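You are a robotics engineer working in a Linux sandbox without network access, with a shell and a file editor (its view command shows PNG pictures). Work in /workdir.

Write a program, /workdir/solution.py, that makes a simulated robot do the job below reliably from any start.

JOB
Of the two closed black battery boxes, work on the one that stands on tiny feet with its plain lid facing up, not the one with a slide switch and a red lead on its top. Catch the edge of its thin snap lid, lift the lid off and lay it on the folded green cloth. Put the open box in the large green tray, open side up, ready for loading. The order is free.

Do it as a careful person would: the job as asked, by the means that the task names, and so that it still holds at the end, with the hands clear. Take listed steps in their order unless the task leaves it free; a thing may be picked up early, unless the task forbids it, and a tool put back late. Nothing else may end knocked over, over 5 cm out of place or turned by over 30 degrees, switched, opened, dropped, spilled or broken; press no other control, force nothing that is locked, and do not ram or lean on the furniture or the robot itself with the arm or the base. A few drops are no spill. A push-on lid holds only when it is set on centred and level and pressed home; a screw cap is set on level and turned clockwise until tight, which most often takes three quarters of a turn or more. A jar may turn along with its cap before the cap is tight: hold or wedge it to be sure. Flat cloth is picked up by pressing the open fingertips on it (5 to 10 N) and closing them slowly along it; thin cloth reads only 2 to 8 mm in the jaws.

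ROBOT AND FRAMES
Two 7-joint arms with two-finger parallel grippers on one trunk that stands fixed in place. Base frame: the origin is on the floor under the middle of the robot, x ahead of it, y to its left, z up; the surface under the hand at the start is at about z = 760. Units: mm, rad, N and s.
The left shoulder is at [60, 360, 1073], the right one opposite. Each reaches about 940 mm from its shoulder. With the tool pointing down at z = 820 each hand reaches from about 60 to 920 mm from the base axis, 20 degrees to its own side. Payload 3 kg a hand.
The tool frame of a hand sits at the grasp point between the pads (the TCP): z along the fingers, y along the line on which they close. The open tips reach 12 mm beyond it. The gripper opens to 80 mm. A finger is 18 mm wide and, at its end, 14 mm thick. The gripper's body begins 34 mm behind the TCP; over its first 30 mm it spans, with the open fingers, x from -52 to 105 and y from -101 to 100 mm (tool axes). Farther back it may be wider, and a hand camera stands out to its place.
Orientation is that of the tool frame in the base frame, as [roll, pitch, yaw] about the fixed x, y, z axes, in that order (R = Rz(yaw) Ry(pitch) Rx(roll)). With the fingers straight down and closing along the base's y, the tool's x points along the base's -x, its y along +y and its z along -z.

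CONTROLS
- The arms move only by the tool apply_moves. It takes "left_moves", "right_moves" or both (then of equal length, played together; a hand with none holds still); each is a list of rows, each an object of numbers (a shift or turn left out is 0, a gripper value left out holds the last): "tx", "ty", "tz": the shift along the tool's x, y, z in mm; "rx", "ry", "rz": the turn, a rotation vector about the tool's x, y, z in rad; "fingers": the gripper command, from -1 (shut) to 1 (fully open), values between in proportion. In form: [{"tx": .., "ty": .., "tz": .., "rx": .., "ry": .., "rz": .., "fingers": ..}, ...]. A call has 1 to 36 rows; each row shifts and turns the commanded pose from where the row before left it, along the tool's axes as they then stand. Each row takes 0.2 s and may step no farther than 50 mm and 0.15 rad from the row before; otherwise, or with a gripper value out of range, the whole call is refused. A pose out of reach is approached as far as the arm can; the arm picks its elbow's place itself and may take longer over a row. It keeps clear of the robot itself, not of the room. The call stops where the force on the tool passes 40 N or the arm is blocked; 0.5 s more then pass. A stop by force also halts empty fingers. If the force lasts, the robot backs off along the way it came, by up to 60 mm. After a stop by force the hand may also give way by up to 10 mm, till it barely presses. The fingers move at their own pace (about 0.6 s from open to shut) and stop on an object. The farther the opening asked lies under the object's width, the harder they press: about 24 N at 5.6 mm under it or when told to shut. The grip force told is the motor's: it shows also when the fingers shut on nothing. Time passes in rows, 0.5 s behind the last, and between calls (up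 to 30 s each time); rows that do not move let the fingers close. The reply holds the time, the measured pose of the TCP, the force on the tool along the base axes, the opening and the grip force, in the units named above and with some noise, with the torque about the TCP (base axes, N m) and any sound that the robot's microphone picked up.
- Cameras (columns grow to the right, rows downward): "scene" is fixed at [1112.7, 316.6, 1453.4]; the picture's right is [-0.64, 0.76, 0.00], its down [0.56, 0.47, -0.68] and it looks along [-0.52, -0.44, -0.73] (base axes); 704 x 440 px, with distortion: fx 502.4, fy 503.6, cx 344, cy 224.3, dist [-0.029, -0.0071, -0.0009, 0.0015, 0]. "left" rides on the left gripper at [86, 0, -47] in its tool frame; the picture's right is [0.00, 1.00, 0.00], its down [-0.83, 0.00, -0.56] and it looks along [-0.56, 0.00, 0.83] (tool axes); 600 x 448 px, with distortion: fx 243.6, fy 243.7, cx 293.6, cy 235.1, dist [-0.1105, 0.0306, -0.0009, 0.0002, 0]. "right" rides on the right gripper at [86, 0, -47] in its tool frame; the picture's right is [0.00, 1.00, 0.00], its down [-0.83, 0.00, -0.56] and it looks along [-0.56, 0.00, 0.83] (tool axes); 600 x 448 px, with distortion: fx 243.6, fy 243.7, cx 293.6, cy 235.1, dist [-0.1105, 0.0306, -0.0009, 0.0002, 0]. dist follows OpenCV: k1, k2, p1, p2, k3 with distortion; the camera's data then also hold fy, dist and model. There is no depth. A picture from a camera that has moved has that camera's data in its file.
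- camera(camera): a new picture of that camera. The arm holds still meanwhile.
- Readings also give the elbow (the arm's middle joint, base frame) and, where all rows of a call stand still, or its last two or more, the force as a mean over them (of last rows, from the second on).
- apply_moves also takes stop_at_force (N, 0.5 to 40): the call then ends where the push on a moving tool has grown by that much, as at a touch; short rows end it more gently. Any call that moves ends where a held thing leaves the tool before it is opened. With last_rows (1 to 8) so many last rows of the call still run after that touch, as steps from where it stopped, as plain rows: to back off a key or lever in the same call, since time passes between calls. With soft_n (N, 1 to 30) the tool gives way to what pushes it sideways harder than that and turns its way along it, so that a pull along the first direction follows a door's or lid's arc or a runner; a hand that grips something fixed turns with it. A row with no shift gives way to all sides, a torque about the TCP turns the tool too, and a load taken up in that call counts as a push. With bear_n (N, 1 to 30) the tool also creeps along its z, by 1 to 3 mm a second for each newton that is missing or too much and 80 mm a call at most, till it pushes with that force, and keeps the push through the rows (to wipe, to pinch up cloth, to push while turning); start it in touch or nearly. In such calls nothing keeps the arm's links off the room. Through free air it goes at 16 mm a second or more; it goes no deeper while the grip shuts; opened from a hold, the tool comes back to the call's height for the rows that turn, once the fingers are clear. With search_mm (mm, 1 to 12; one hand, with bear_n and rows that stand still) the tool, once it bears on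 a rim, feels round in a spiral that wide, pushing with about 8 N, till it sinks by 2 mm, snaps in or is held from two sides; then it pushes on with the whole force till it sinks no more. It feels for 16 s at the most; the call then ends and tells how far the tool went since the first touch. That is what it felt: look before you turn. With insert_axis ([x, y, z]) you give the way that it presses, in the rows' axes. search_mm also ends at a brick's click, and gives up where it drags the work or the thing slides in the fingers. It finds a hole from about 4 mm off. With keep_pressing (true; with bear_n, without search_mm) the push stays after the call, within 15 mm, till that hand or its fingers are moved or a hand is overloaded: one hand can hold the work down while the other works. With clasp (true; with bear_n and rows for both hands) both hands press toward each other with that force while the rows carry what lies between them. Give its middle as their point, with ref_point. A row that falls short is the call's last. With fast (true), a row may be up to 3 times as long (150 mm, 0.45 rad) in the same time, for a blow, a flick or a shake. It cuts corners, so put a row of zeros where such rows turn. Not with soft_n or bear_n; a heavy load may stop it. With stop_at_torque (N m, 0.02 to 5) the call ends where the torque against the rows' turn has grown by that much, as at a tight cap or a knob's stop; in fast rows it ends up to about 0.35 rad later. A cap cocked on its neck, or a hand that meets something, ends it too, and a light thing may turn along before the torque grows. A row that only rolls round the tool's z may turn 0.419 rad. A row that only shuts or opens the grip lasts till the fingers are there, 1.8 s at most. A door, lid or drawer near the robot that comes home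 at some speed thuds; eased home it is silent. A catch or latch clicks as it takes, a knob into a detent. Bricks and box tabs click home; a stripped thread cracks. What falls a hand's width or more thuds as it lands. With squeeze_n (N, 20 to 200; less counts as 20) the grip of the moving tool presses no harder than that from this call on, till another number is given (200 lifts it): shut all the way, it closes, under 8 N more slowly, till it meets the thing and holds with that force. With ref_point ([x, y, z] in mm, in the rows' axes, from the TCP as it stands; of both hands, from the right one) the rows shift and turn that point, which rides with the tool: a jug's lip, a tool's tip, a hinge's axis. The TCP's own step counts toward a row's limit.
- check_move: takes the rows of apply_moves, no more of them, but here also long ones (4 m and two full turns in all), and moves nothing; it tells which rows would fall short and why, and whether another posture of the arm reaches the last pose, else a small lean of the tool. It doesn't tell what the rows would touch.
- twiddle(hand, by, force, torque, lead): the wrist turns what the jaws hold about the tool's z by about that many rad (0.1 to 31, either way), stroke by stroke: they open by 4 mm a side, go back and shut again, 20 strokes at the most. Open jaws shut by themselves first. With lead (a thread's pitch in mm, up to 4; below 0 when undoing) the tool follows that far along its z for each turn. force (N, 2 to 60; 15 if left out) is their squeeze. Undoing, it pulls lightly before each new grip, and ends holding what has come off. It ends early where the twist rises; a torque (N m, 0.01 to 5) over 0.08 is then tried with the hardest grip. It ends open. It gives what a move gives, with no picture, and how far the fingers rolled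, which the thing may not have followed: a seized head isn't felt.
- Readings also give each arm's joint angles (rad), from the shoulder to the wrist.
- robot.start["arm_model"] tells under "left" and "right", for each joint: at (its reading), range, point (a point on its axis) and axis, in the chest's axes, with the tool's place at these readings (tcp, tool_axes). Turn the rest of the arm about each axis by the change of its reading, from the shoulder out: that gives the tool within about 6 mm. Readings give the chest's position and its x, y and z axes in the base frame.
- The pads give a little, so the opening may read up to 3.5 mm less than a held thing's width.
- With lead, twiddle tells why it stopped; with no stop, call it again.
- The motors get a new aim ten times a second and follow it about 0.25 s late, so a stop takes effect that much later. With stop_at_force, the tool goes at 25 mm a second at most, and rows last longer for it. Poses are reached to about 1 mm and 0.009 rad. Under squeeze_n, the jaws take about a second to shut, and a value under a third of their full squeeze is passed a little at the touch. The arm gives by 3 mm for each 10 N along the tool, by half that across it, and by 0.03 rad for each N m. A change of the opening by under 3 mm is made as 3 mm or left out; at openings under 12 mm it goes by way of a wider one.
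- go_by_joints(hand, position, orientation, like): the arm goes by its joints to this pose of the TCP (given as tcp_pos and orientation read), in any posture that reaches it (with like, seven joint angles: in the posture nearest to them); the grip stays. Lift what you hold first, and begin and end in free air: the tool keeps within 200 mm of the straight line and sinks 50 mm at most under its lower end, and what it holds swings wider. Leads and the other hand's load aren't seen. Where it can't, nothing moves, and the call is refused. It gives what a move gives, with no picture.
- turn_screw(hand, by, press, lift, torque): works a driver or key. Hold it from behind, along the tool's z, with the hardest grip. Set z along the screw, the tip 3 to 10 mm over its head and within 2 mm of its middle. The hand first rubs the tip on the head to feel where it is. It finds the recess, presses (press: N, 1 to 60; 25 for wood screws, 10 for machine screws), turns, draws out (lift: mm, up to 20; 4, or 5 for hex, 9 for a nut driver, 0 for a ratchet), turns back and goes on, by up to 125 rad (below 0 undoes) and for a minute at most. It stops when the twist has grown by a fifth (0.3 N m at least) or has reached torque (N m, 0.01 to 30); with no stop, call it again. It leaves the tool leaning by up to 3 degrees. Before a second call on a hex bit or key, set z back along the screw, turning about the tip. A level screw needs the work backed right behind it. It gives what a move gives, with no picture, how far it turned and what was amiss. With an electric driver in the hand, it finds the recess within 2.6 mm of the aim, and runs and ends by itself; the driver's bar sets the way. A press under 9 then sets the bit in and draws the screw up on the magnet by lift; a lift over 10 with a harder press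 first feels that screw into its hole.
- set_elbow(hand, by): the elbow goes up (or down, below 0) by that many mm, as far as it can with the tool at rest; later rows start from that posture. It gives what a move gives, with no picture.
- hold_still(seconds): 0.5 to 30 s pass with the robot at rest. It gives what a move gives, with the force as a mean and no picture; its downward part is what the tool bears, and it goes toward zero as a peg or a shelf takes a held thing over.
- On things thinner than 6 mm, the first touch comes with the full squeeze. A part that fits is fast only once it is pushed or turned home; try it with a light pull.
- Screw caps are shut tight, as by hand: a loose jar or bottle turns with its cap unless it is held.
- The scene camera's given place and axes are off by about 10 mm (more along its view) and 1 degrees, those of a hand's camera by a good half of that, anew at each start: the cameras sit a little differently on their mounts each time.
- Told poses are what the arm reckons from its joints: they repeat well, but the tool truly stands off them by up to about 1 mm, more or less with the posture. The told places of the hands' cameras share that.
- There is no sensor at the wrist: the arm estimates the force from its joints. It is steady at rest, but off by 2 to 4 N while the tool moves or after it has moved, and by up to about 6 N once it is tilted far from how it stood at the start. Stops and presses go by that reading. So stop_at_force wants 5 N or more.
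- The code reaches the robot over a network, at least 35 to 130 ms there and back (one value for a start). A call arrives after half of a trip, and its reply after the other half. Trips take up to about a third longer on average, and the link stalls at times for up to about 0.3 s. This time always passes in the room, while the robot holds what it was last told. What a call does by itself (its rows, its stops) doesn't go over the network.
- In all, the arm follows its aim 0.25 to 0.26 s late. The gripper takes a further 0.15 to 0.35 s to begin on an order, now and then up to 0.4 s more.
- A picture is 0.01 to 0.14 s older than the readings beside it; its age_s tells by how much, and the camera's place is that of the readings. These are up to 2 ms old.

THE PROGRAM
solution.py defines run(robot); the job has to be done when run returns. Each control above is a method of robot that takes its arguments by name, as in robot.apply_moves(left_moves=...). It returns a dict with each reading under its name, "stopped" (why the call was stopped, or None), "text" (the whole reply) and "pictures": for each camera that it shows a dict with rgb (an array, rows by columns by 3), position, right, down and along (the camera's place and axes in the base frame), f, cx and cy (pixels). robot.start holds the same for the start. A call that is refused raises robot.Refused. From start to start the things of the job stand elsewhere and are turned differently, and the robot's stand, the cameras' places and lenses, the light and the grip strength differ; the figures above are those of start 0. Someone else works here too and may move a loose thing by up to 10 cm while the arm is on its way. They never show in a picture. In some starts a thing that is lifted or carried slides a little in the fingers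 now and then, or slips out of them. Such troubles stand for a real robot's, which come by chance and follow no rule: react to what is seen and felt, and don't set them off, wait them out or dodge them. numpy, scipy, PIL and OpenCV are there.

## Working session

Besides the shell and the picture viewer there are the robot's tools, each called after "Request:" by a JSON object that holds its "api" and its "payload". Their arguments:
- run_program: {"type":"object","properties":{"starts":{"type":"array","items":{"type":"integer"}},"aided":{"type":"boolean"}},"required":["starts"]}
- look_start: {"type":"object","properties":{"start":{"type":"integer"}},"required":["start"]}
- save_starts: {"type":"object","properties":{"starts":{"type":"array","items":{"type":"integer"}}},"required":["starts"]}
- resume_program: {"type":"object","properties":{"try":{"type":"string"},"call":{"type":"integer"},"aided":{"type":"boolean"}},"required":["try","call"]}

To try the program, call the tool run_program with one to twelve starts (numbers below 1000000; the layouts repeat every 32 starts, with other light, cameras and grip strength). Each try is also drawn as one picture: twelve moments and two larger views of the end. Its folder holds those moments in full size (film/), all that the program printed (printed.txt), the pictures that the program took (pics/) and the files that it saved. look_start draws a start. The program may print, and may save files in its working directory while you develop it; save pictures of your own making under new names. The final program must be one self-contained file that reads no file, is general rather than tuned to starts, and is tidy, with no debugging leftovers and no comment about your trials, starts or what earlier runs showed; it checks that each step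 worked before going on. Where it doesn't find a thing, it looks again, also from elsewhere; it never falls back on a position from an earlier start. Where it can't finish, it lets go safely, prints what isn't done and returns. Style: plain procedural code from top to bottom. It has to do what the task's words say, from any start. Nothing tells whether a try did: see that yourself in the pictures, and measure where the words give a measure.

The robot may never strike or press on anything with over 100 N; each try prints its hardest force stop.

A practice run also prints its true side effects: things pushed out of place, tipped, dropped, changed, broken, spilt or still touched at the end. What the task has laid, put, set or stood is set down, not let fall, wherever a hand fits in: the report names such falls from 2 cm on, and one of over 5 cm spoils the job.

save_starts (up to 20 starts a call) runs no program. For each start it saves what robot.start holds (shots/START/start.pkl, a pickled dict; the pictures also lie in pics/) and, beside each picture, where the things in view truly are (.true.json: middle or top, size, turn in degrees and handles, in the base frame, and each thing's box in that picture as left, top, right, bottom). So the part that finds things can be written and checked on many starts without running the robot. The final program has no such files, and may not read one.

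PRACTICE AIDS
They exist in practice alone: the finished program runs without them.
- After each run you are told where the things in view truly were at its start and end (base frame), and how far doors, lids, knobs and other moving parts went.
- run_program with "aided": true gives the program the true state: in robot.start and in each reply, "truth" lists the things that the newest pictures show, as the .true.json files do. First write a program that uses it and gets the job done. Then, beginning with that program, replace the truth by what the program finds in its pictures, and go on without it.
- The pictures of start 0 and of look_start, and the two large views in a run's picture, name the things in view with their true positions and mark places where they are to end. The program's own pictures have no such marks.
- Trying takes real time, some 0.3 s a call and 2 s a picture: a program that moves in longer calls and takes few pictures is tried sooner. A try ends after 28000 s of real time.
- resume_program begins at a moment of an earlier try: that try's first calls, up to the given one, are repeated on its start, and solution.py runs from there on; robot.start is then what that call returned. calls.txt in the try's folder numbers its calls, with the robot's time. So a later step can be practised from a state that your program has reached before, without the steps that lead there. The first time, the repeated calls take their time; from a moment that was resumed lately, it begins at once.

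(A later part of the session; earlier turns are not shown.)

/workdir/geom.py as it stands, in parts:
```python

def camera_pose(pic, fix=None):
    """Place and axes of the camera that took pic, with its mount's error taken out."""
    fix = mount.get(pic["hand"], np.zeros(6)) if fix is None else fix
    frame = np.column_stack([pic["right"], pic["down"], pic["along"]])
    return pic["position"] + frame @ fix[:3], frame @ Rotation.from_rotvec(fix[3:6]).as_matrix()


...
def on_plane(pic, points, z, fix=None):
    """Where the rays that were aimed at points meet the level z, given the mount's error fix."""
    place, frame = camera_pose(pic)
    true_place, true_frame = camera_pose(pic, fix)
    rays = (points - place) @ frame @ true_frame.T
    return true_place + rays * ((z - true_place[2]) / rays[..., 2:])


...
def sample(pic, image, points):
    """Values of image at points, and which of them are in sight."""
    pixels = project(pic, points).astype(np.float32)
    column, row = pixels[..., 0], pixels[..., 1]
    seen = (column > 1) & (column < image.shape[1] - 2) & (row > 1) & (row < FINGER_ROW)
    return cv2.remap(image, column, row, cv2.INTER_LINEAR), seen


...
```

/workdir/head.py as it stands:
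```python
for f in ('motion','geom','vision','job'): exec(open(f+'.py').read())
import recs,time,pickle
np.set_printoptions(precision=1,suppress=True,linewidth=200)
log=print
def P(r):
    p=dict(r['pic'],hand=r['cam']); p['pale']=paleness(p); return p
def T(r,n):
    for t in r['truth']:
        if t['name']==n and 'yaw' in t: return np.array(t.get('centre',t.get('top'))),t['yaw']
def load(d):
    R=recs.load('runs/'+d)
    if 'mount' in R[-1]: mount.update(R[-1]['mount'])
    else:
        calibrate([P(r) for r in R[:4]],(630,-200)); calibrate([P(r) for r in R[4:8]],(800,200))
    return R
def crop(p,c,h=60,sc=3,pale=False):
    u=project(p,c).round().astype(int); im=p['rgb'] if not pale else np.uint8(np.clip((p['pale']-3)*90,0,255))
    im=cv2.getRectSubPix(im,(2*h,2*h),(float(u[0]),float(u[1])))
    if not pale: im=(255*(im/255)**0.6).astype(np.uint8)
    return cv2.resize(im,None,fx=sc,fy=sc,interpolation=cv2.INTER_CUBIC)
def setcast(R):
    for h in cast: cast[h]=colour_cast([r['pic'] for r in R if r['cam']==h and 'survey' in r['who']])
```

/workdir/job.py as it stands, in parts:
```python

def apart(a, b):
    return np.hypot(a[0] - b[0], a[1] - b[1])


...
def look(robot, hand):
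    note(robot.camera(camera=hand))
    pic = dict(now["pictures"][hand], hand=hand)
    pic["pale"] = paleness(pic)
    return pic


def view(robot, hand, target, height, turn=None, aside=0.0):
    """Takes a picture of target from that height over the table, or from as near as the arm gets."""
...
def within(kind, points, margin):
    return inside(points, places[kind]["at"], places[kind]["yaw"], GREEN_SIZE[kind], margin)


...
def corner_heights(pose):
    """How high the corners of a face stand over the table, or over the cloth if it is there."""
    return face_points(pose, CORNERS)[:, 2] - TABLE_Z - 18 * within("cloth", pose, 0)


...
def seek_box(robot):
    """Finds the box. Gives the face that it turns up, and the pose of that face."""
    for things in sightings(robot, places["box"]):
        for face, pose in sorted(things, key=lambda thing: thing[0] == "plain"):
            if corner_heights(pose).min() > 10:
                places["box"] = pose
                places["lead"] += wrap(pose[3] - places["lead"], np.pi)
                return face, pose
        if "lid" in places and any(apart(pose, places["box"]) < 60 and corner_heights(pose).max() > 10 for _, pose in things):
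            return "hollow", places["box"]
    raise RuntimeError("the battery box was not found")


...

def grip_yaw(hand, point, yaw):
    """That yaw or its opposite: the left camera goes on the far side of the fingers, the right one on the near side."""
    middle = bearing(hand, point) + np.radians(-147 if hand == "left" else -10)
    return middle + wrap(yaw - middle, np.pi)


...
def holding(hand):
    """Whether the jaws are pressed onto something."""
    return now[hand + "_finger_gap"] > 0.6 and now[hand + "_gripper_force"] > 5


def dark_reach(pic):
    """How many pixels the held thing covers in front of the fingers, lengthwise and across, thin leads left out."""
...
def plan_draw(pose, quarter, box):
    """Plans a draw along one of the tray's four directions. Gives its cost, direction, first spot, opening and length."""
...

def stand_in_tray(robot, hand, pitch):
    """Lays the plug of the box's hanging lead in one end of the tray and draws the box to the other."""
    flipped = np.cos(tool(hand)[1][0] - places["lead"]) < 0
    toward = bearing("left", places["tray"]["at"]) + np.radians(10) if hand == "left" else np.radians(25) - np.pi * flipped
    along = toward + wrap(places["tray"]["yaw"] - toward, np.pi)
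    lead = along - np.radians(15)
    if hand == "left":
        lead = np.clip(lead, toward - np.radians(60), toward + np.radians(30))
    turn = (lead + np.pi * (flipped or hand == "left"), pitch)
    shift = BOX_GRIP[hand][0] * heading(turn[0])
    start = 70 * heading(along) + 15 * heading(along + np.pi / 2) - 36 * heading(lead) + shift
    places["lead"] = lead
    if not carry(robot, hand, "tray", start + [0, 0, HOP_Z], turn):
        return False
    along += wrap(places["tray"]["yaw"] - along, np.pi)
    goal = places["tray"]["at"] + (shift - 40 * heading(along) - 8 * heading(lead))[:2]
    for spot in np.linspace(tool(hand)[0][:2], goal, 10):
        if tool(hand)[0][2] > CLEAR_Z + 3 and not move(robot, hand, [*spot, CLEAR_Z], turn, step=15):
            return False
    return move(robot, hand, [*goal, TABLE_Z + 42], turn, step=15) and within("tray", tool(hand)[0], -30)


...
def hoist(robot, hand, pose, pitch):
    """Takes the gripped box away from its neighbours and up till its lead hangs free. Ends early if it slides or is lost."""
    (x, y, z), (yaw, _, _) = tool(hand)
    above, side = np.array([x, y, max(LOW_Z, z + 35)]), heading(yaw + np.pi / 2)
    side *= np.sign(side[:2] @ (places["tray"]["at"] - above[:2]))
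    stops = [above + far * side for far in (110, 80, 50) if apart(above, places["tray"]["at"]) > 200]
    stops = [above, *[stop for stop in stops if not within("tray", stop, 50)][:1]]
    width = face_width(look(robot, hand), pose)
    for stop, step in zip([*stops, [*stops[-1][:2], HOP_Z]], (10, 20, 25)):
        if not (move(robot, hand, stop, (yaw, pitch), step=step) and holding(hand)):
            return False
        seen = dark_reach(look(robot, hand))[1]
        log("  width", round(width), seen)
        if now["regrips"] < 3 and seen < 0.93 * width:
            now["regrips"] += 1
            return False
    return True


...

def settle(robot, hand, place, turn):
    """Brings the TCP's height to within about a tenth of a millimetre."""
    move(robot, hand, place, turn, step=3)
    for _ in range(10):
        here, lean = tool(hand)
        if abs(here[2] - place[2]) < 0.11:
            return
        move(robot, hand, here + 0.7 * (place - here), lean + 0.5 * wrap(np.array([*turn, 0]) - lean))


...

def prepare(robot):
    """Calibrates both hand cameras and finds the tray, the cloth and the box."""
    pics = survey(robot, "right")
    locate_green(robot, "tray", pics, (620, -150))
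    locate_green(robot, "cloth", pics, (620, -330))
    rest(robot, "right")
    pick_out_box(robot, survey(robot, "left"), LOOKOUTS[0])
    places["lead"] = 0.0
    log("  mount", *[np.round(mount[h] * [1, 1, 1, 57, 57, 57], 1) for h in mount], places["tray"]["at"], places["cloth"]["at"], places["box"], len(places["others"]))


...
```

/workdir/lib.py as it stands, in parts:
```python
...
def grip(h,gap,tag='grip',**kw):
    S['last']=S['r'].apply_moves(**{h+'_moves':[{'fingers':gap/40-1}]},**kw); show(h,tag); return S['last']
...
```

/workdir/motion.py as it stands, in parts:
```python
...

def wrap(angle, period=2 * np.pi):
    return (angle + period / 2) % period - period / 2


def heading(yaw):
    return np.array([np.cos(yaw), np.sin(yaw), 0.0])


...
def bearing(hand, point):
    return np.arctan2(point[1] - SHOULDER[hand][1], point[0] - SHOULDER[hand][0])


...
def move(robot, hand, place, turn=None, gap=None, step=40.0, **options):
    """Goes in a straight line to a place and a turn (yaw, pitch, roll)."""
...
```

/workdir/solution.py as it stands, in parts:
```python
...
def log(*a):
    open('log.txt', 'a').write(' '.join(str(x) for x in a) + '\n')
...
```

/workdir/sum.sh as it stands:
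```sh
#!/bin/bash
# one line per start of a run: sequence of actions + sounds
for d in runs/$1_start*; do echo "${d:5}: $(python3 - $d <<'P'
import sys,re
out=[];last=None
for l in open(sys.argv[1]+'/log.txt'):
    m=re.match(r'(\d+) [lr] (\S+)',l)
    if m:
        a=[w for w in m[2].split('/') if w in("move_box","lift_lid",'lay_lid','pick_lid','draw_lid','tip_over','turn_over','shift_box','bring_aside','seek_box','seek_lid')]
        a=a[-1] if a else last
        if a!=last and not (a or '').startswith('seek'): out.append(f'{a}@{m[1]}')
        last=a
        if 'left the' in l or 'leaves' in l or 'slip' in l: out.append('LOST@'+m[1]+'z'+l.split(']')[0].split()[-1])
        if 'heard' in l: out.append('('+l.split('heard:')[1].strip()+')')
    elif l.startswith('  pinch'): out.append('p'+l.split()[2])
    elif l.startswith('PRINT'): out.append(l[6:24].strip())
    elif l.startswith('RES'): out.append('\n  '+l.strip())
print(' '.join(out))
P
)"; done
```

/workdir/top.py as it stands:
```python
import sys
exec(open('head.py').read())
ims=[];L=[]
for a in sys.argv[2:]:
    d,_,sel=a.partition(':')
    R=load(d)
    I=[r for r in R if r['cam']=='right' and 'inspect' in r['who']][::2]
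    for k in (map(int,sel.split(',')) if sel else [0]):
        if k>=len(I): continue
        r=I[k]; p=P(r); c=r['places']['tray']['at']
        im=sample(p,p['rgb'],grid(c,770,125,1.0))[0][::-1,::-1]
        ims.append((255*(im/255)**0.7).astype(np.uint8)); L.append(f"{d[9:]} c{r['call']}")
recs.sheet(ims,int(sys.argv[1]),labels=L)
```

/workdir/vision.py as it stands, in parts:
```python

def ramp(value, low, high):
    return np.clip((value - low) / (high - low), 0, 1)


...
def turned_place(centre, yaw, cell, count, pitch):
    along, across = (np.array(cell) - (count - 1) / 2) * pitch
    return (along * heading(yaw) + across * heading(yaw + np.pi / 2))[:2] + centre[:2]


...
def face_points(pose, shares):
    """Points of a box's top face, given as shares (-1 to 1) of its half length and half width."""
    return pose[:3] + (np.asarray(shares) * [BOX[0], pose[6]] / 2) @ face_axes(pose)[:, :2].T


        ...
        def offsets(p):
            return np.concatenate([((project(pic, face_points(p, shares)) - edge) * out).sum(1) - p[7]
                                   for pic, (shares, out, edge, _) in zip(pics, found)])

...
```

```bash
cd /workdir && ./sum.sh 059; grep -E "^  (draw|plan|picked)|draw_clear|PIC.*seek_box" runs/059_start20/log.txt | cut -c1-170 | head -40; python3 top.py 4 059_start20:0,2,4,6
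```

```text
059_start20: pick_lid@14 pick_lid@32 pick_lid@49 pick_lid@66 lay_lid@71 move_box@95 move_box@109 Done: the lid lies Done: the open box
3 PIC 0 r seek_box/sightings/inspect ('box', [652, -212, 771], -94, 0) ('box lid', [649, -245, 763], -94, 0)
5 PIC 1 r seek_box/sightings/inspect ('box', [652, -212, 771], -94, 0) ('box lid', [649, -245, 763], -94, 0)
  plan -18.9 [ 624.7 -242.5  762.8] -4 32
  draw [ 640.5 -245.6  761.2] 10 51.04187544965876 35.0
14 r pick_lid/draw_clear/come_down_on/travel 141.8 [640.4, -245.1, 835.4] [-3.042, 0.001, 1.749] [-1.5, 0.0, -1.3] g 2.0 0.0 
15 r pick_lid/draw_clear/come_down_on/lower 144.9 [640.9, -245.6, 783.3] [-3.042, 0.001, 1.749] [-0.7, -0.6, 0.0] g 2.0 0.1 
16 r pick_lid/draw_clear/come_down_on/lower 147.1 [641.0, -245.3, 777.0] [-3.044, 0.002, 1.749] [-0.9, -0.2, 0.8] g 2.0 0.0  the force on the tool changed by as much as 
17 r pick_lid/draw_clear/come_down_on/lower 148.4 [640.9, -245.5, 776.9] [-3.044, 0.002, 1.749] [-0.7, -1.0, 0.4] g 2.0 0.1  the force on the tool changed by as much as 
18 r pick_lid/draw_clear 151.9 [649.7, -243.2, 778.6] [-3.045, -0.002, 1.745] [-1.8, -0.6, 3.6] g 53.2 0.1 
19 r pick_lid/draw_clear/rise 153.7 [650.4, -243.4, 834.5] [-3.042, 0.002, 1.745] [-0.5, -0.4, -0.7] g 53.8 0.0 
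21 PIC 6 r seek_box/sightings/inspect ('box', [661, -190, 771], -29, 0) ('box lid', [674, -244, 763], -89, 0)
23 PIC 7 r seek_box/sightings/inspect ('box', [661, -190, 771], -29, 0) ('box lid', [674, -244, 763], -89, 0)
  plan -15.5 [ 673.6 -243.4  762.2] 91 68
  draw [ 665.8 -244.8  762.2] 10 67.05572874057458 35.00000000000001
32 r pick_lid/draw_clear/come_down_on/travel 173.6 [665.7, -244.7, 835.7] [-3.036, 0.004, 1.745] [-1.4, 0.0, -0.2] g 3.2 0.0 
33 r pick_lid/draw_clear/come_down_on/lower 176.7 [666.1, -245.1, 783.2] [-3.036, 0.004, 1.745] [-1.2, 0.6, 0.0] g 3.2 0.0 
34 r pick_lid/draw_clear/come_down_on/lower 178.7 [666.1, -245.1, 777.1] [-3.038, 0.004, 1.745] [-1.7, -0.2, 1.5] g 3.2 0.2  the force on the tool changed by as much as 
35 r pick_lid/draw_clear 182.3 [668.5, -244.3, 779.2] [-3.053, 0.002, 1.745] [-0.3, 0.2, 4.9] g 69.8 0.0 
36 r pick_lid/draw_clear/rise 184.0 [667.0, -244.2, 832.8] [-3.044, 0.002, 1.745] [-0.9, -0.3, -1.2] g 70.2 0.2 
38 PIC 12 r seek_box/sightings/inspect ('box', [675, -191, 771], -27, 0) ('box lid', [701, -240, 763], -85, 0)
40 PIC 13 r seek_box/sightings/inspect ('box', [675, -191, 771], -27, 0) ('box lid', [701, -240, 763], -85, 0)
  plan -4.7 [ 700.3 -240.1  761.9] 94 68
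  draw [ 701.3 -247.5  761.9] 98 35 35
49 r pick_lid/draw_clear/come_down_on/travel 204.6 [700.5, -247.1, 836.4] [-3.044, -0.003, -3.004] [-0.1, -0.8, 0.3] g 2.0 0.0 
50 r pick_lid/draw_clear/come_down_on/lower 207.7 [701.4, -246.8, 784.3] [-3.044, -0.003, -3.004] [-0.4, -0.2, 0.9] g 2.0 0.1 
51 r pick_lid/draw_clear/come_down_on/lower 210.0 [701.0, -247.3, 776.7] [-3.046, -0.003, -3.004] [-0.8, -0.6, 1.6] g 2.0 0.1  the force on the tool changed by as much as
52 r pick_lid/draw_clear 213.4 [698.0, -229.6, 777.7] [-3.047, 0.004, -3.0] [0.7, -3.3, 4.2] g 37.0 0.2 
53 r pick_lid/draw_clear/rise 215.1 [697.9, -229.8, 832.8] [-3.042, 0.003, -3.0] [-0.8, 0.0, -0.8] g 37.8 0.0 
55 PIC 18 r seek_box/sightings/inspect ('box', [670, -177, 771], -38, 0) ('box lid', [698, -215, 763], -79, 0)
57 PIC 19 r seek_box/sightings/inspect ('box', [670, -177, 771], -38, 0) ('box lid', [698, -215, 763], -79, 0)
  plan -3.2 [ 706.9 -213.1  761.6] 191 32
  picked -0.0 32.0
78 PIC 25 r seek_box/sightings/inspect ('box', [623, -124, 786], -4, 34) ('box lid', [631, -422, 781], -80, 0)
80 PIC 26 r seek_box/sightings/inspect ('box', [623, -124, 786], -4, 34)
82 PIC 27 r seek_box/sightings ('box', [623, -124, 786], -4, 34) ('box lid', [631, -422, 781], -80, 0)
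84 PIC 28 r seek_box/sightings/inspect ('box', [623, -124, 786], -4, 34) ('box lid', [631, -422, 781], -80, 0)
86 PIC 29 r seek_box/sightings/inspect ('box', [623, -124, 786], -4, 34)
98 PIC 35 r seek_box/sightings/inspect ('box', [623, -124, 786], -4, 34) ('box lid', [631, -422, 781], -80, 0)
100 PIC 36 r seek_box/sightings/inspect ('box', [623, -124, 786], -4, 34)
129 PIC 46 r seek_box/sightings/inspect ('box', [643, -177, 771], -40, 0) ('box lid', [631, -422, 781], -80, 0)
```

View /workdir/pics/a.png

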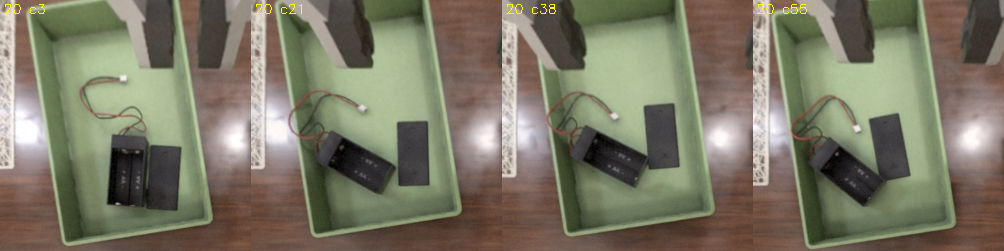

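```bash
cd /workdir && cp job.py bak/job_v10.py && cat motion.py geom.py vision.py job.py | grep -v "^ *log(" | awk 'length>120{print length": "$0}' | cut -c1-175
python3 - <<'E'
import re
s=''.join(open(f'/workdir/{f}.py').read() for f in ('motion','geom','vision','job'))
for n in re.findall(r'^([A-Z_]+) =',s,re.M)+re.findall(r'^def (\w+)',s,re.M):
    if len(re.findall(r'\b'+n+r'\b',s))<2: print('unused',n)
E
```

```text
129: SURVEY = {"right": [(600, -160, 255, -40, -10), (580, -200, 280, 30, -30), (630, -220, 265, 110, -15), (560, -380, 285, 0, -15)],
127:           "left": [(680, 170, 240, 0, -22), (720, 210, 250, -90, -20), (840, 170, 205, -180, -25), (790, 100, 240, -180, -28)]}
123:     (a, seen_a), (b, seen_b) = (sample(p, np.log(p["rgb"].mean(2, dtype=np.float32) + 8), points) for p in (first, second))
130:             patch, area = np.s_[i - size:i + size + 1, j - size:j + size + 1], np.s_[i - wide:i + wide + 1, j - wide:j + wide + 1]
135:             return np.concatenate([on_plane(a, m[:, 0], TABLE_Z, fix) - on_plane(b, m[:, 1], TABLE_Z, fix) for a, b, m in sets])[:, :2]
127:     return cv2.blur(top, (2 * round(width / pitch / 2) + 1, 2 * round(length / pitch / 2) + 1), borderType=cv2.BORDER_CONSTANT)
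122:     """Poses (x, y, z, yaw, pitch, roll, width) of level, evenly dark rectangles of the box's size, the clearest first."""
128:             found.append((score[tuple(cell)], np.array([*turned_place(near, yaw, cell, len(top), pitch), z, yaw, 0, 0, width])))
123:     """Fits the top face of the box or the lid to the pictures. Gives its pose and the share of its border that is seen."""
124:             pose = least_squares(lambda p: np.append(offsets(p) * weight, 2 * (p - start) / spread), pose, x_scale=spread).x
127:     return np.percentile(red - green, 98) - np.median(red - green), (smooth - cv2.GaussianBlur(green, (0, 0), 7)).std(), switch
125:         pics += [view(robot, hand, (x + shift, y + shift), height, np.radians(turn)) for x, y, height, *turn in SURVEY[hand]]
123:     return within(kind, face_points(pose, CORNERS), -2).all() and np.hypot(*pose[4:6]) < np.radians(10) and pose[2] < RIM_Z
125:     """Looks closely at a place from two sides. Lists what may be the box or its lid as (upper face, pose), nearest first."""
127:     """Yields what is seen at near, then wherever else something black shows around it, and last any vaguer outline at near."""
126:         if "lid" in places and any(apart(pose, places["box"]) < 60 and corner_heights(pose).max() > 10 for _, pose in things):
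122:                        for edge, sign in ((first, -1), (second, 1)) for out, up in FINGER_SHAPE for side in (-10, 0, 10)])
138:     bands = (smooth[285:140:-1, middle - 25:middle + 26].T, smooth[285:300, middle:middle + 120], smooth[285:300, middle:middle - 120:-1])
122:     ahead, right, left = (np.argmax(strip > (strip[:15].mean() + np.percentile(strip, 85)) / 2 + 0.1) for strip in strips)
131:     """Lowers the held thing, which reaches that far below the TCP, till it rests, and lets go. Tells whether it was still held."""
122:     """Plans a draw along one of the tray's four directions. Gives its cost, direction, first spot, opening and length."""
134:     """Draws the box or the lid under one fingertip to where it has more room. In the tray, the other finger props the wall behind."""
123:     _, way, spot, opening, advance = min((plan_draw(pose, quarter, box) for quarter in range(4)), key=lambda plan: plan[0])
126:         rows = [{"ty": sign * (advance - opening / 2) / 12, "fingers": (3 + opening * i / 12) / 40 - 1} for i in range(1, 13)]
123:     toward = bearing("left", places["tray"]["at"]) + np.radians(10) if hand == "left" else np.radians(25) - np.pi * flipped
134:     """Passes the box between the hands, held level and face to face, so that it ends the other way up. Gives the hand that has it."""
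121:     grip = {hand: MEETING + BOX_GRIP[hand][0] * heading(facing[hand]) + (BOX[2] / 2 + 1) * away[hand] for hand in facing}
129:     if all(move(robot, hand, grip[hand] + far * away[hand], turn, gap, 25) and holding(giver) for hand, far, turn, gap in route):
125:     """Takes the gripped box away from its neighbours and up till its lead hangs free. Ends early if it slides or is lost."""
124:     """Looks at both flanks of the box that lies on its side. Gives the direction in which the one with the switch faces."""
126:     """Takes the box that lies on its side by its ends, tilts it past its balance toward its underside, and lets it settle."""
121:     """Touches the lid's top with the fingertips close together. Gives the TCP's height there, or None if it is amiss."""
```

```bash
cd /workdir && cp motion.py bak/motion_v10.py && cp geom.py bak/geom_v10.py && cp vision.py bak/vision_v10.py && cat > /tmp/e.py <<'E'
def edit(name, pairs):
    s=open(name).read()
    for a,b in pairs:
        assert s.count(a)==1,(name,a,s.count(a))
        s=s.replace(a,b)
    open(name,'w').write(s)

m=open('motion.py').read()
head='''"""Stands the footed battery box in the green tray, lifts its snap lid off and lays the lid on the green cloth.

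The hand cameras are calibrated on the table top first. From then on the robot looks at how the box and the lid
lie, does the one step that this calls for, and looks again. Units are mm, rad and N, in the base frame.
A pose is (x, y, z, yaw, pitch, roll, width) of the upper face of the box or the lid.
"""
import cv2
import numpy as np
from scipy.optimize import least_squares
from scipy.spatial.transform import Rotation

# The table and the things on it.
TABLE_Z = 760.5
RIM_Z = TABLE_Z + 28
BOX = np.array([68.0, 32.0, 19.0])
CORNERS = [[-1, -1], [-1, 1], [1, 1], [1, -1]]
GREEN_SIZE = {"tray": (216, 136, TABLE_Z + 26), "cloth": (140, 140, TABLE_Z + 18)}
WOOD_TINT = np.array([0.45, 0.0, -0.28])

# The robot. FINGER_SHAPE is a finger's outline as (outward, upward) from its tip.
SHOULDER = {"left": np.array([60.0, 360.0, 1073.0]), "right": np.array([60.0, -360.0, 1073.0])}
OTHER = {"left": "right", "right": "left"}
YAW_MIDDLE = {"left": np.radians(-67), "right": np.radians(67)}
TOOL_DOWN = np.diag([-1.0, 1.0, -1.0])
TIP = 12.0
FINGER_SHAPE = ((1, 0), (7, 0), (14, 0), (21, 0), (28, 15), (35, 27))
FINGER_ROW = 310
CAMERA = np.array([86.0, 0.0, -47.0])
CAMERA_TILT = np.radians(34)

# How far the fits may stray from their first guess.
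MOUNT_SPREAD = np.array([4, 4, 8, 0.01, 0.01, 0.01])
FREE_FIT = np.array([10, 10, 10, 0.2, 0.2, 0.2])
LEVEL_FIT = np.array([10, 10, 0.3, 0.2, 0.005, 0.005])

# Heights of the TCP: over all things, with the box just off the table, with the lid off, with the lead hanging free.
CLEAR_Z = TABLE_Z + 75
LOW_Z = TABLE_Z + 61
LID_Z = TABLE_Z + 70
HOP_Z = TABLE_Z + 170

# Grips. The depths are those under the lid's top at which the fingertips try to catch its edge.
LEAN = np.radians(-25)
PITCHES = (LEAN, np.radians(8))
BOX_GRIP = {"left": (10.0, LEAN), "right": (20.0, 0.0)}
EDGE_GRIPS = [[[s, -1], [s, 1]] for s in np.linspace(-0.7, 0.7, 11)] + [[[-1, s], [1, s]] for s in (-0.5, 0, 0.5)]
SEAM_DEPTHS = (2.1, 1.9, 2.3, 1.6, 2.7, 3.1, 1.2, 2.0, 3.4, 0.8, 2.5, 2.9, 3.8)
LOOSE_DEPTHS = (1.3, 0.8)

# Where the hands wait, meet and look from. A survey view is (x, y, height, yaw, pitch), the angles in degrees.
REST = {"left": [540.0, 330.0, 1000.0], "right": [500.0, -500.0, 1000.0]}
MEETING = np.array([600.0, 0.0, 980.0])
VIEW_TURN = {"left": (np.radians(-184), LEAN), "right": (0.0, np.radians(-10))}
SURVEY = {"right": [(600, -160, 255, -40, -10), (580, -200, 280, 30, -30),
                    (630, -220, 265, 110, -15), (560, -380, 285, 0, -15)],
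          "left": [(680, 170, 240, 0, -22), (720, 210, 250, -90, -20),
                   (840, 170, 205, -180, -25), (790, 100, 240, -180, -28)]}
LOOKOUTS = [(780, 130), (650, -50), (620, -330), (620, 280), (800, -150), (450, 0), (850, 330), (700, -520)]
ROUNDS = 24

# What is known: the newest readings, each camera's mount error and colour cast, where things are, what is done.
now = {}
mount = {}
cast = {"left": 0.0, "right": 0.0}
places = {}
done = {}


# Moving the hands

'''
open('motion.py','w').write(head+m[m.index('def wrap('):])

edit('geom.py',[
('\n\ndef camera_pose(','\n\n# Camera geometry\n\ndef camera_pose('),
('''    (a, seen_a), (b, seen_b) = (sample(p, np.log(p["rgb"].mean(2, dtype=np.float32) + 8), points) for p in (first, second))
''','''    a, seen_a = sample(first, np.log(first["rgb"].mean(2, dtype=np.float32) + 8), points)
    b, seen_b = sample(second, np.log(second["rgb"].mean(2, dtype=np.float32) + 8), points)
'''),
('''            patch, area = np.s_[i - size:i + size + 1, j - size:j + size + 1], np.s_[i - wide:i + wide + 1, j - wide:j + wide + 1]
''','''            patch, area = (np.s_[i - half:i + half + 1, j - half:j + half + 1] for half in (size, wide))
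'''),
('''            return np.concatenate([on_plane(a, m[:, 0], TABLE_Z, fix) - on_plane(b, m[:, 1], TABLE_Z, fix) for a, b, m in sets])[:, :2]
''','''            return np.concatenate([on_plane(a, pairs[:, 0], TABLE_Z, fix) - on_plane(b, pairs[:, 1], TABLE_Z, fix)
                                   for a, b, pairs in sets])[:, :2]
'''),
])
edit('vision.py',[
('\n\ndef ramp(','\n\n# Finding things in pictures\n\ndef ramp('),
('''    return cv2.blur(top, (2 * round(width / pitch / 2) + 1, 2 * round(length / pitch / 2) + 1), borderType=cv2.BORDER_CONSTANT)
''','''    size = (2 * round(width / pitch / 2) + 1, 2 * round(length / pitch / 2) + 1)
    return cv2.blur(top, size, borderType=cv2.BORDER_CONSTANT)
'''),
('"""Poses (x, y, z, yaw, pitch, roll, width) of level,','"""Poses of level,'),
('''            found.append((score[tuple(cell)], np.array([*turned_place(near, yaw, cell, len(top), pitch), z, yaw, 0, 0, width])))
''','''            x, y = turned_place(near, yaw, cell, len(top), pitch)
            found.append((score[tuple(cell)], np.array([x, y, z, yaw, 0, 0, width])))
'''),
('Gives its pose and the share of its border that is seen.','Gives its pose and the share of its border seen.'),
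('''            pose = least_squares(lambda p: np.append(offsets(p) * weight, 2 * (p - start) / spread), pose, x_scale=spread).x
''','''            pose = least_squares(lambda p: np.append(offsets(p) * weight, 2 * (p - start) / spread),
                                 pose, x_scale=spread).x
'''),
('''    return np.percentile(red - green, 98) - np.median(red - green), (smooth - cv2.GaussianBlur(green, (0, 0), 7)).std(), switch
''','''    pattern = (smooth - cv2.GaussianBlur(green, (0, 0), 7)).std()
    return np.percentile(red - green, 98) - np.median(red - green), pattern, switch
'''),
])
edit('job.py',[
('\n\ndef apart(','\n\n# Looking around\n\ndef apart('),
('\n\ndef grip_yaw(','\n\n# Gripping, carrying and setting down\n\ndef grip_yaw('),
('\n\ndef stand_in_tray(','\n\n# The box\n\ndef stand_in_tray('),
('\n\ndef settle(','\n\n# The lid\n\ndef settle('),
('\n\ndef prepare(','\n\n# The job\n\ndef prepare('),
('''        pics += [view(robot, hand, (x + shift, y + shift), height, np.radians(turn)) for x, y, height, *turn in SURVEY[hand]]
''','''        for x, y, height, *turn in SURVEY[hand]:
            pics.append(view(robot, hand, (x + shift, y + shift), height, np.radians(turn)))
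'''),
('''    return within(kind, face_points(pose, CORNERS), -2).all() and np.hypot(*pose[4:6]) < np.radians(10) and pose[2] < RIM_Z
''','''    level = np.hypot(*pose[4:6]) < np.radians(10)
    return level and pose[2] < RIM_Z and within(kind, face_points(pose, CORNERS), -2).all()
'''),
('Looks closely at a place from two sides. Lists what may be the box or its lid as (upper face, pose), nearest first.','Looks at a place from two sides. Lists what may be the box or its lid as (upper face, pose), nearest first.'),
('Yields what is seen at near, then wherever else something black shows around it, and last any vaguer outline at near.','Yields what is seen at near, then wherever something black shows around it, then any vaguer outline at near.'),
('''        if "lid" in places and any(apart(pose, places["box"]) < 60 and corner_heights(pose).max() > 10 for _, pose in things):
''','''        leaning = [pose for _, pose in things if apart(pose, places["box"]) < 60 and corner_heights(pose).max() > 10]
        if leaning and "lid" in places:
'''),
('''Finds the box. Gives the face that it turns up, and the pose of that face.''','''Finds the box, also under its leaning lid. Gives the face that it turns up, and the pose of that face.'''),
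('''                       for edge, sign in ((first, -1), (second, 1)) for out, up in FINGER_SHAPE for side in (-10, 0, 10)])
''','''                       for edge, sign in ((first, -1), (second, 1))
                       for out, up in FINGER_SHAPE for side in (-10, 0, 10)])
'''),
('''    bands = (smooth[285:140:-1, middle - 25:middle + 26].T, smooth[285:300, middle:middle + 120], smooth[285:300, middle:middle - 120:-1])
    strips = [np.median(band, 0) for band in bands]
    ahead, right, left = (np.argmax(strip > (strip[:15].mean() + np.percentile(strip, 85)) / 2 + 0.1) for strip in strips)
''','''    across = np.median(smooth[285:300], 0)
    strips = (np.median(smooth[285:140:-1, middle - 25:middle + 26], 1),
              across[middle:middle + 120], across[middle:middle - 120:-1])
    ahead, right, left = (np.argmax(s > (s[:15].mean() + np.percentile(s, 85)) / 2 + 0.1) for s in strips)
'''),
('Lowers the held thing, which reaches that far below the TCP, till it rests, and lets go. Tells whether it was still held.','Sets down the held thing, which reaches that far below the TCP, and lets go. Tells whether it was still held.'),
("Plans a draw along one of the tray's four directions. Gives its cost, direction, first spot, opening and length.","Plans a draw along one of the tray's sides. Gives its cost, direction, first spot, opening and length."),
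('Draws the box or the lid under one fingertip to where it has more room. In the tray, the other finger props the wall behind.',"Draws the box or the lid under one fingertip to where it has more room; the other one props the tray's wall."),
('''    _, way, spot, opening, advance = min((plan_draw(pose, quarter, box) for quarter in range(4)), key=lambda plan: plan[0])
''','''    plans = [plan_draw(pose, quarter, box) for quarter in range(4)]
    _, way, spot, opening, advance = min(plans, key=lambda plan: plan[0])
'''),
('''        rows = [{"ty": sign * (advance - opening / 2) / 12, "fingers": (3 + opening * i / 12) / 40 - 1} for i in range(1, 13)]
''','''        step = sign * (advance - opening / 2) / 12
        rows = [{"ty": step, "fingers": (3 + opening * i / 12) / 40 - 1} for i in range(1, 13)]
'''),
('''    toward = bearing("left", places["tray"]["at"]) + np.radians(10) if hand == "left" else np.radians(25) - np.pi * flipped
''','''    toward = np.radians(25) - np.pi * flipped
    if hand == "left":
        toward = bearing(hand, places["tray"]["at"]) + np.radians(10)
'''),
('Passes the box between the hands, held level and face to face, so that it ends the other way up. Gives the hand that has it.','Passes the box between the hands, held face to face, so that it ends upturned. Gives its new hand and pitch.'),
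('''    grip = {hand: MEETING + BOX_GRIP[hand][0] * heading(facing[hand]) + (BOX[2] / 2 + 1) * away[hand] for hand in facing}
''','''    grip = {hand: MEETING + BOX_GRIP[hand][0] * heading(facing[hand]) + (BOX[2] / 2 + 1) * away[hand]
            for hand in facing}
'''),
('''    if all(move(robot, hand, grip[hand] + far * away[hand], turn, gap, 25) and holding(giver) for hand, far, turn, gap in route):
''','''    if all(move(robot, hand, grip[hand] + far * away[hand], turn, gap, 25) and holding(giver)
           for hand, far, turn, gap in route):
'''),
('Takes the gripped box away from its neighbours and up till its lead hangs free. Ends early if it slides or is lost.','Takes the gripped box away from its neighbours and up till its lead hangs free. Ends early if it slides.'),
('Looks at both flanks of the box that lies on its side. Gives the direction in which the one with the switch faces.','Looks at both flanks of the box that lies on its side. Gives the way that the one with the switch faces.'),
('Takes the box that lies on its side by its ends, tilts it past its balance toward its underside, and lets it settle.','Takes the box that lies on its side by its ends, and tilts it past its balance toward its underside.'),
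("Touches the lid's top with the fingertips close together. Gives the TCP's height there, or None if it is amiss.","Touches the lid's top with the fingertips close together. Gives the TCP's height, or None if that is amiss."),
('''        seen = dark_reach(look(robot, hand))[1]
        log("  width", round(width), seen)
        if now["regrips"] < 3 and seen < 0.93 * width:
''','''        slid = dark_reach(look(robot, hand))[1] < 0.93 * width
        log("  width", round(width), slid)
        if slid and now["regrips"] < 3:
'''),
])
E
python3 /tmp/e.py && cat > final.sh <<'E'
cat motion.py geom.py vision.py job.py | grep -v "^ *log(" > solution.py; python3 -c "import ast;ast.parse(open('solution.py').read())"; awk 'length>120{print length": "$0}' solution.py; wc -l solution.py
E
bash final.sh; grep -n "log(" solution.py | grep -v np.log; cat mkx.sh; grep -n -B3 -A3 "^# Camera geo\|^# The box\|^# Looking" solution.py
```

```text
1028 solution.py
cat motion.py geom.py vision.py job.py $1 dbg.py > solution.py
137-    play(robot, hand, [{"fingers": gap / 40.0 - 1.0}], **options)
138-
139-
140:# Camera geometry
141-
142-def camera_pose(pic, fix=None):
143-    """Place and axes of the camera that took pic, with its mount's error taken out."""
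--
374-    return np.percentile(red - green, 98) - np.median(red - green), pattern, switch
375-
376-
377:# Looking around
378-
379-def apart(a, b):
380-    return np.hypot(a[0] - b[0], a[1] - b[1])
--
734-    return pose + [*(advance * heading(way)), 0, 0, 0, 0]
735-
736-
737:# The box
738-
739-def stand_in_tray(robot, hand, pitch):
740-    """Lays the plug of the box's hanging lead in one end of the tray and draws the box to the other."""
```

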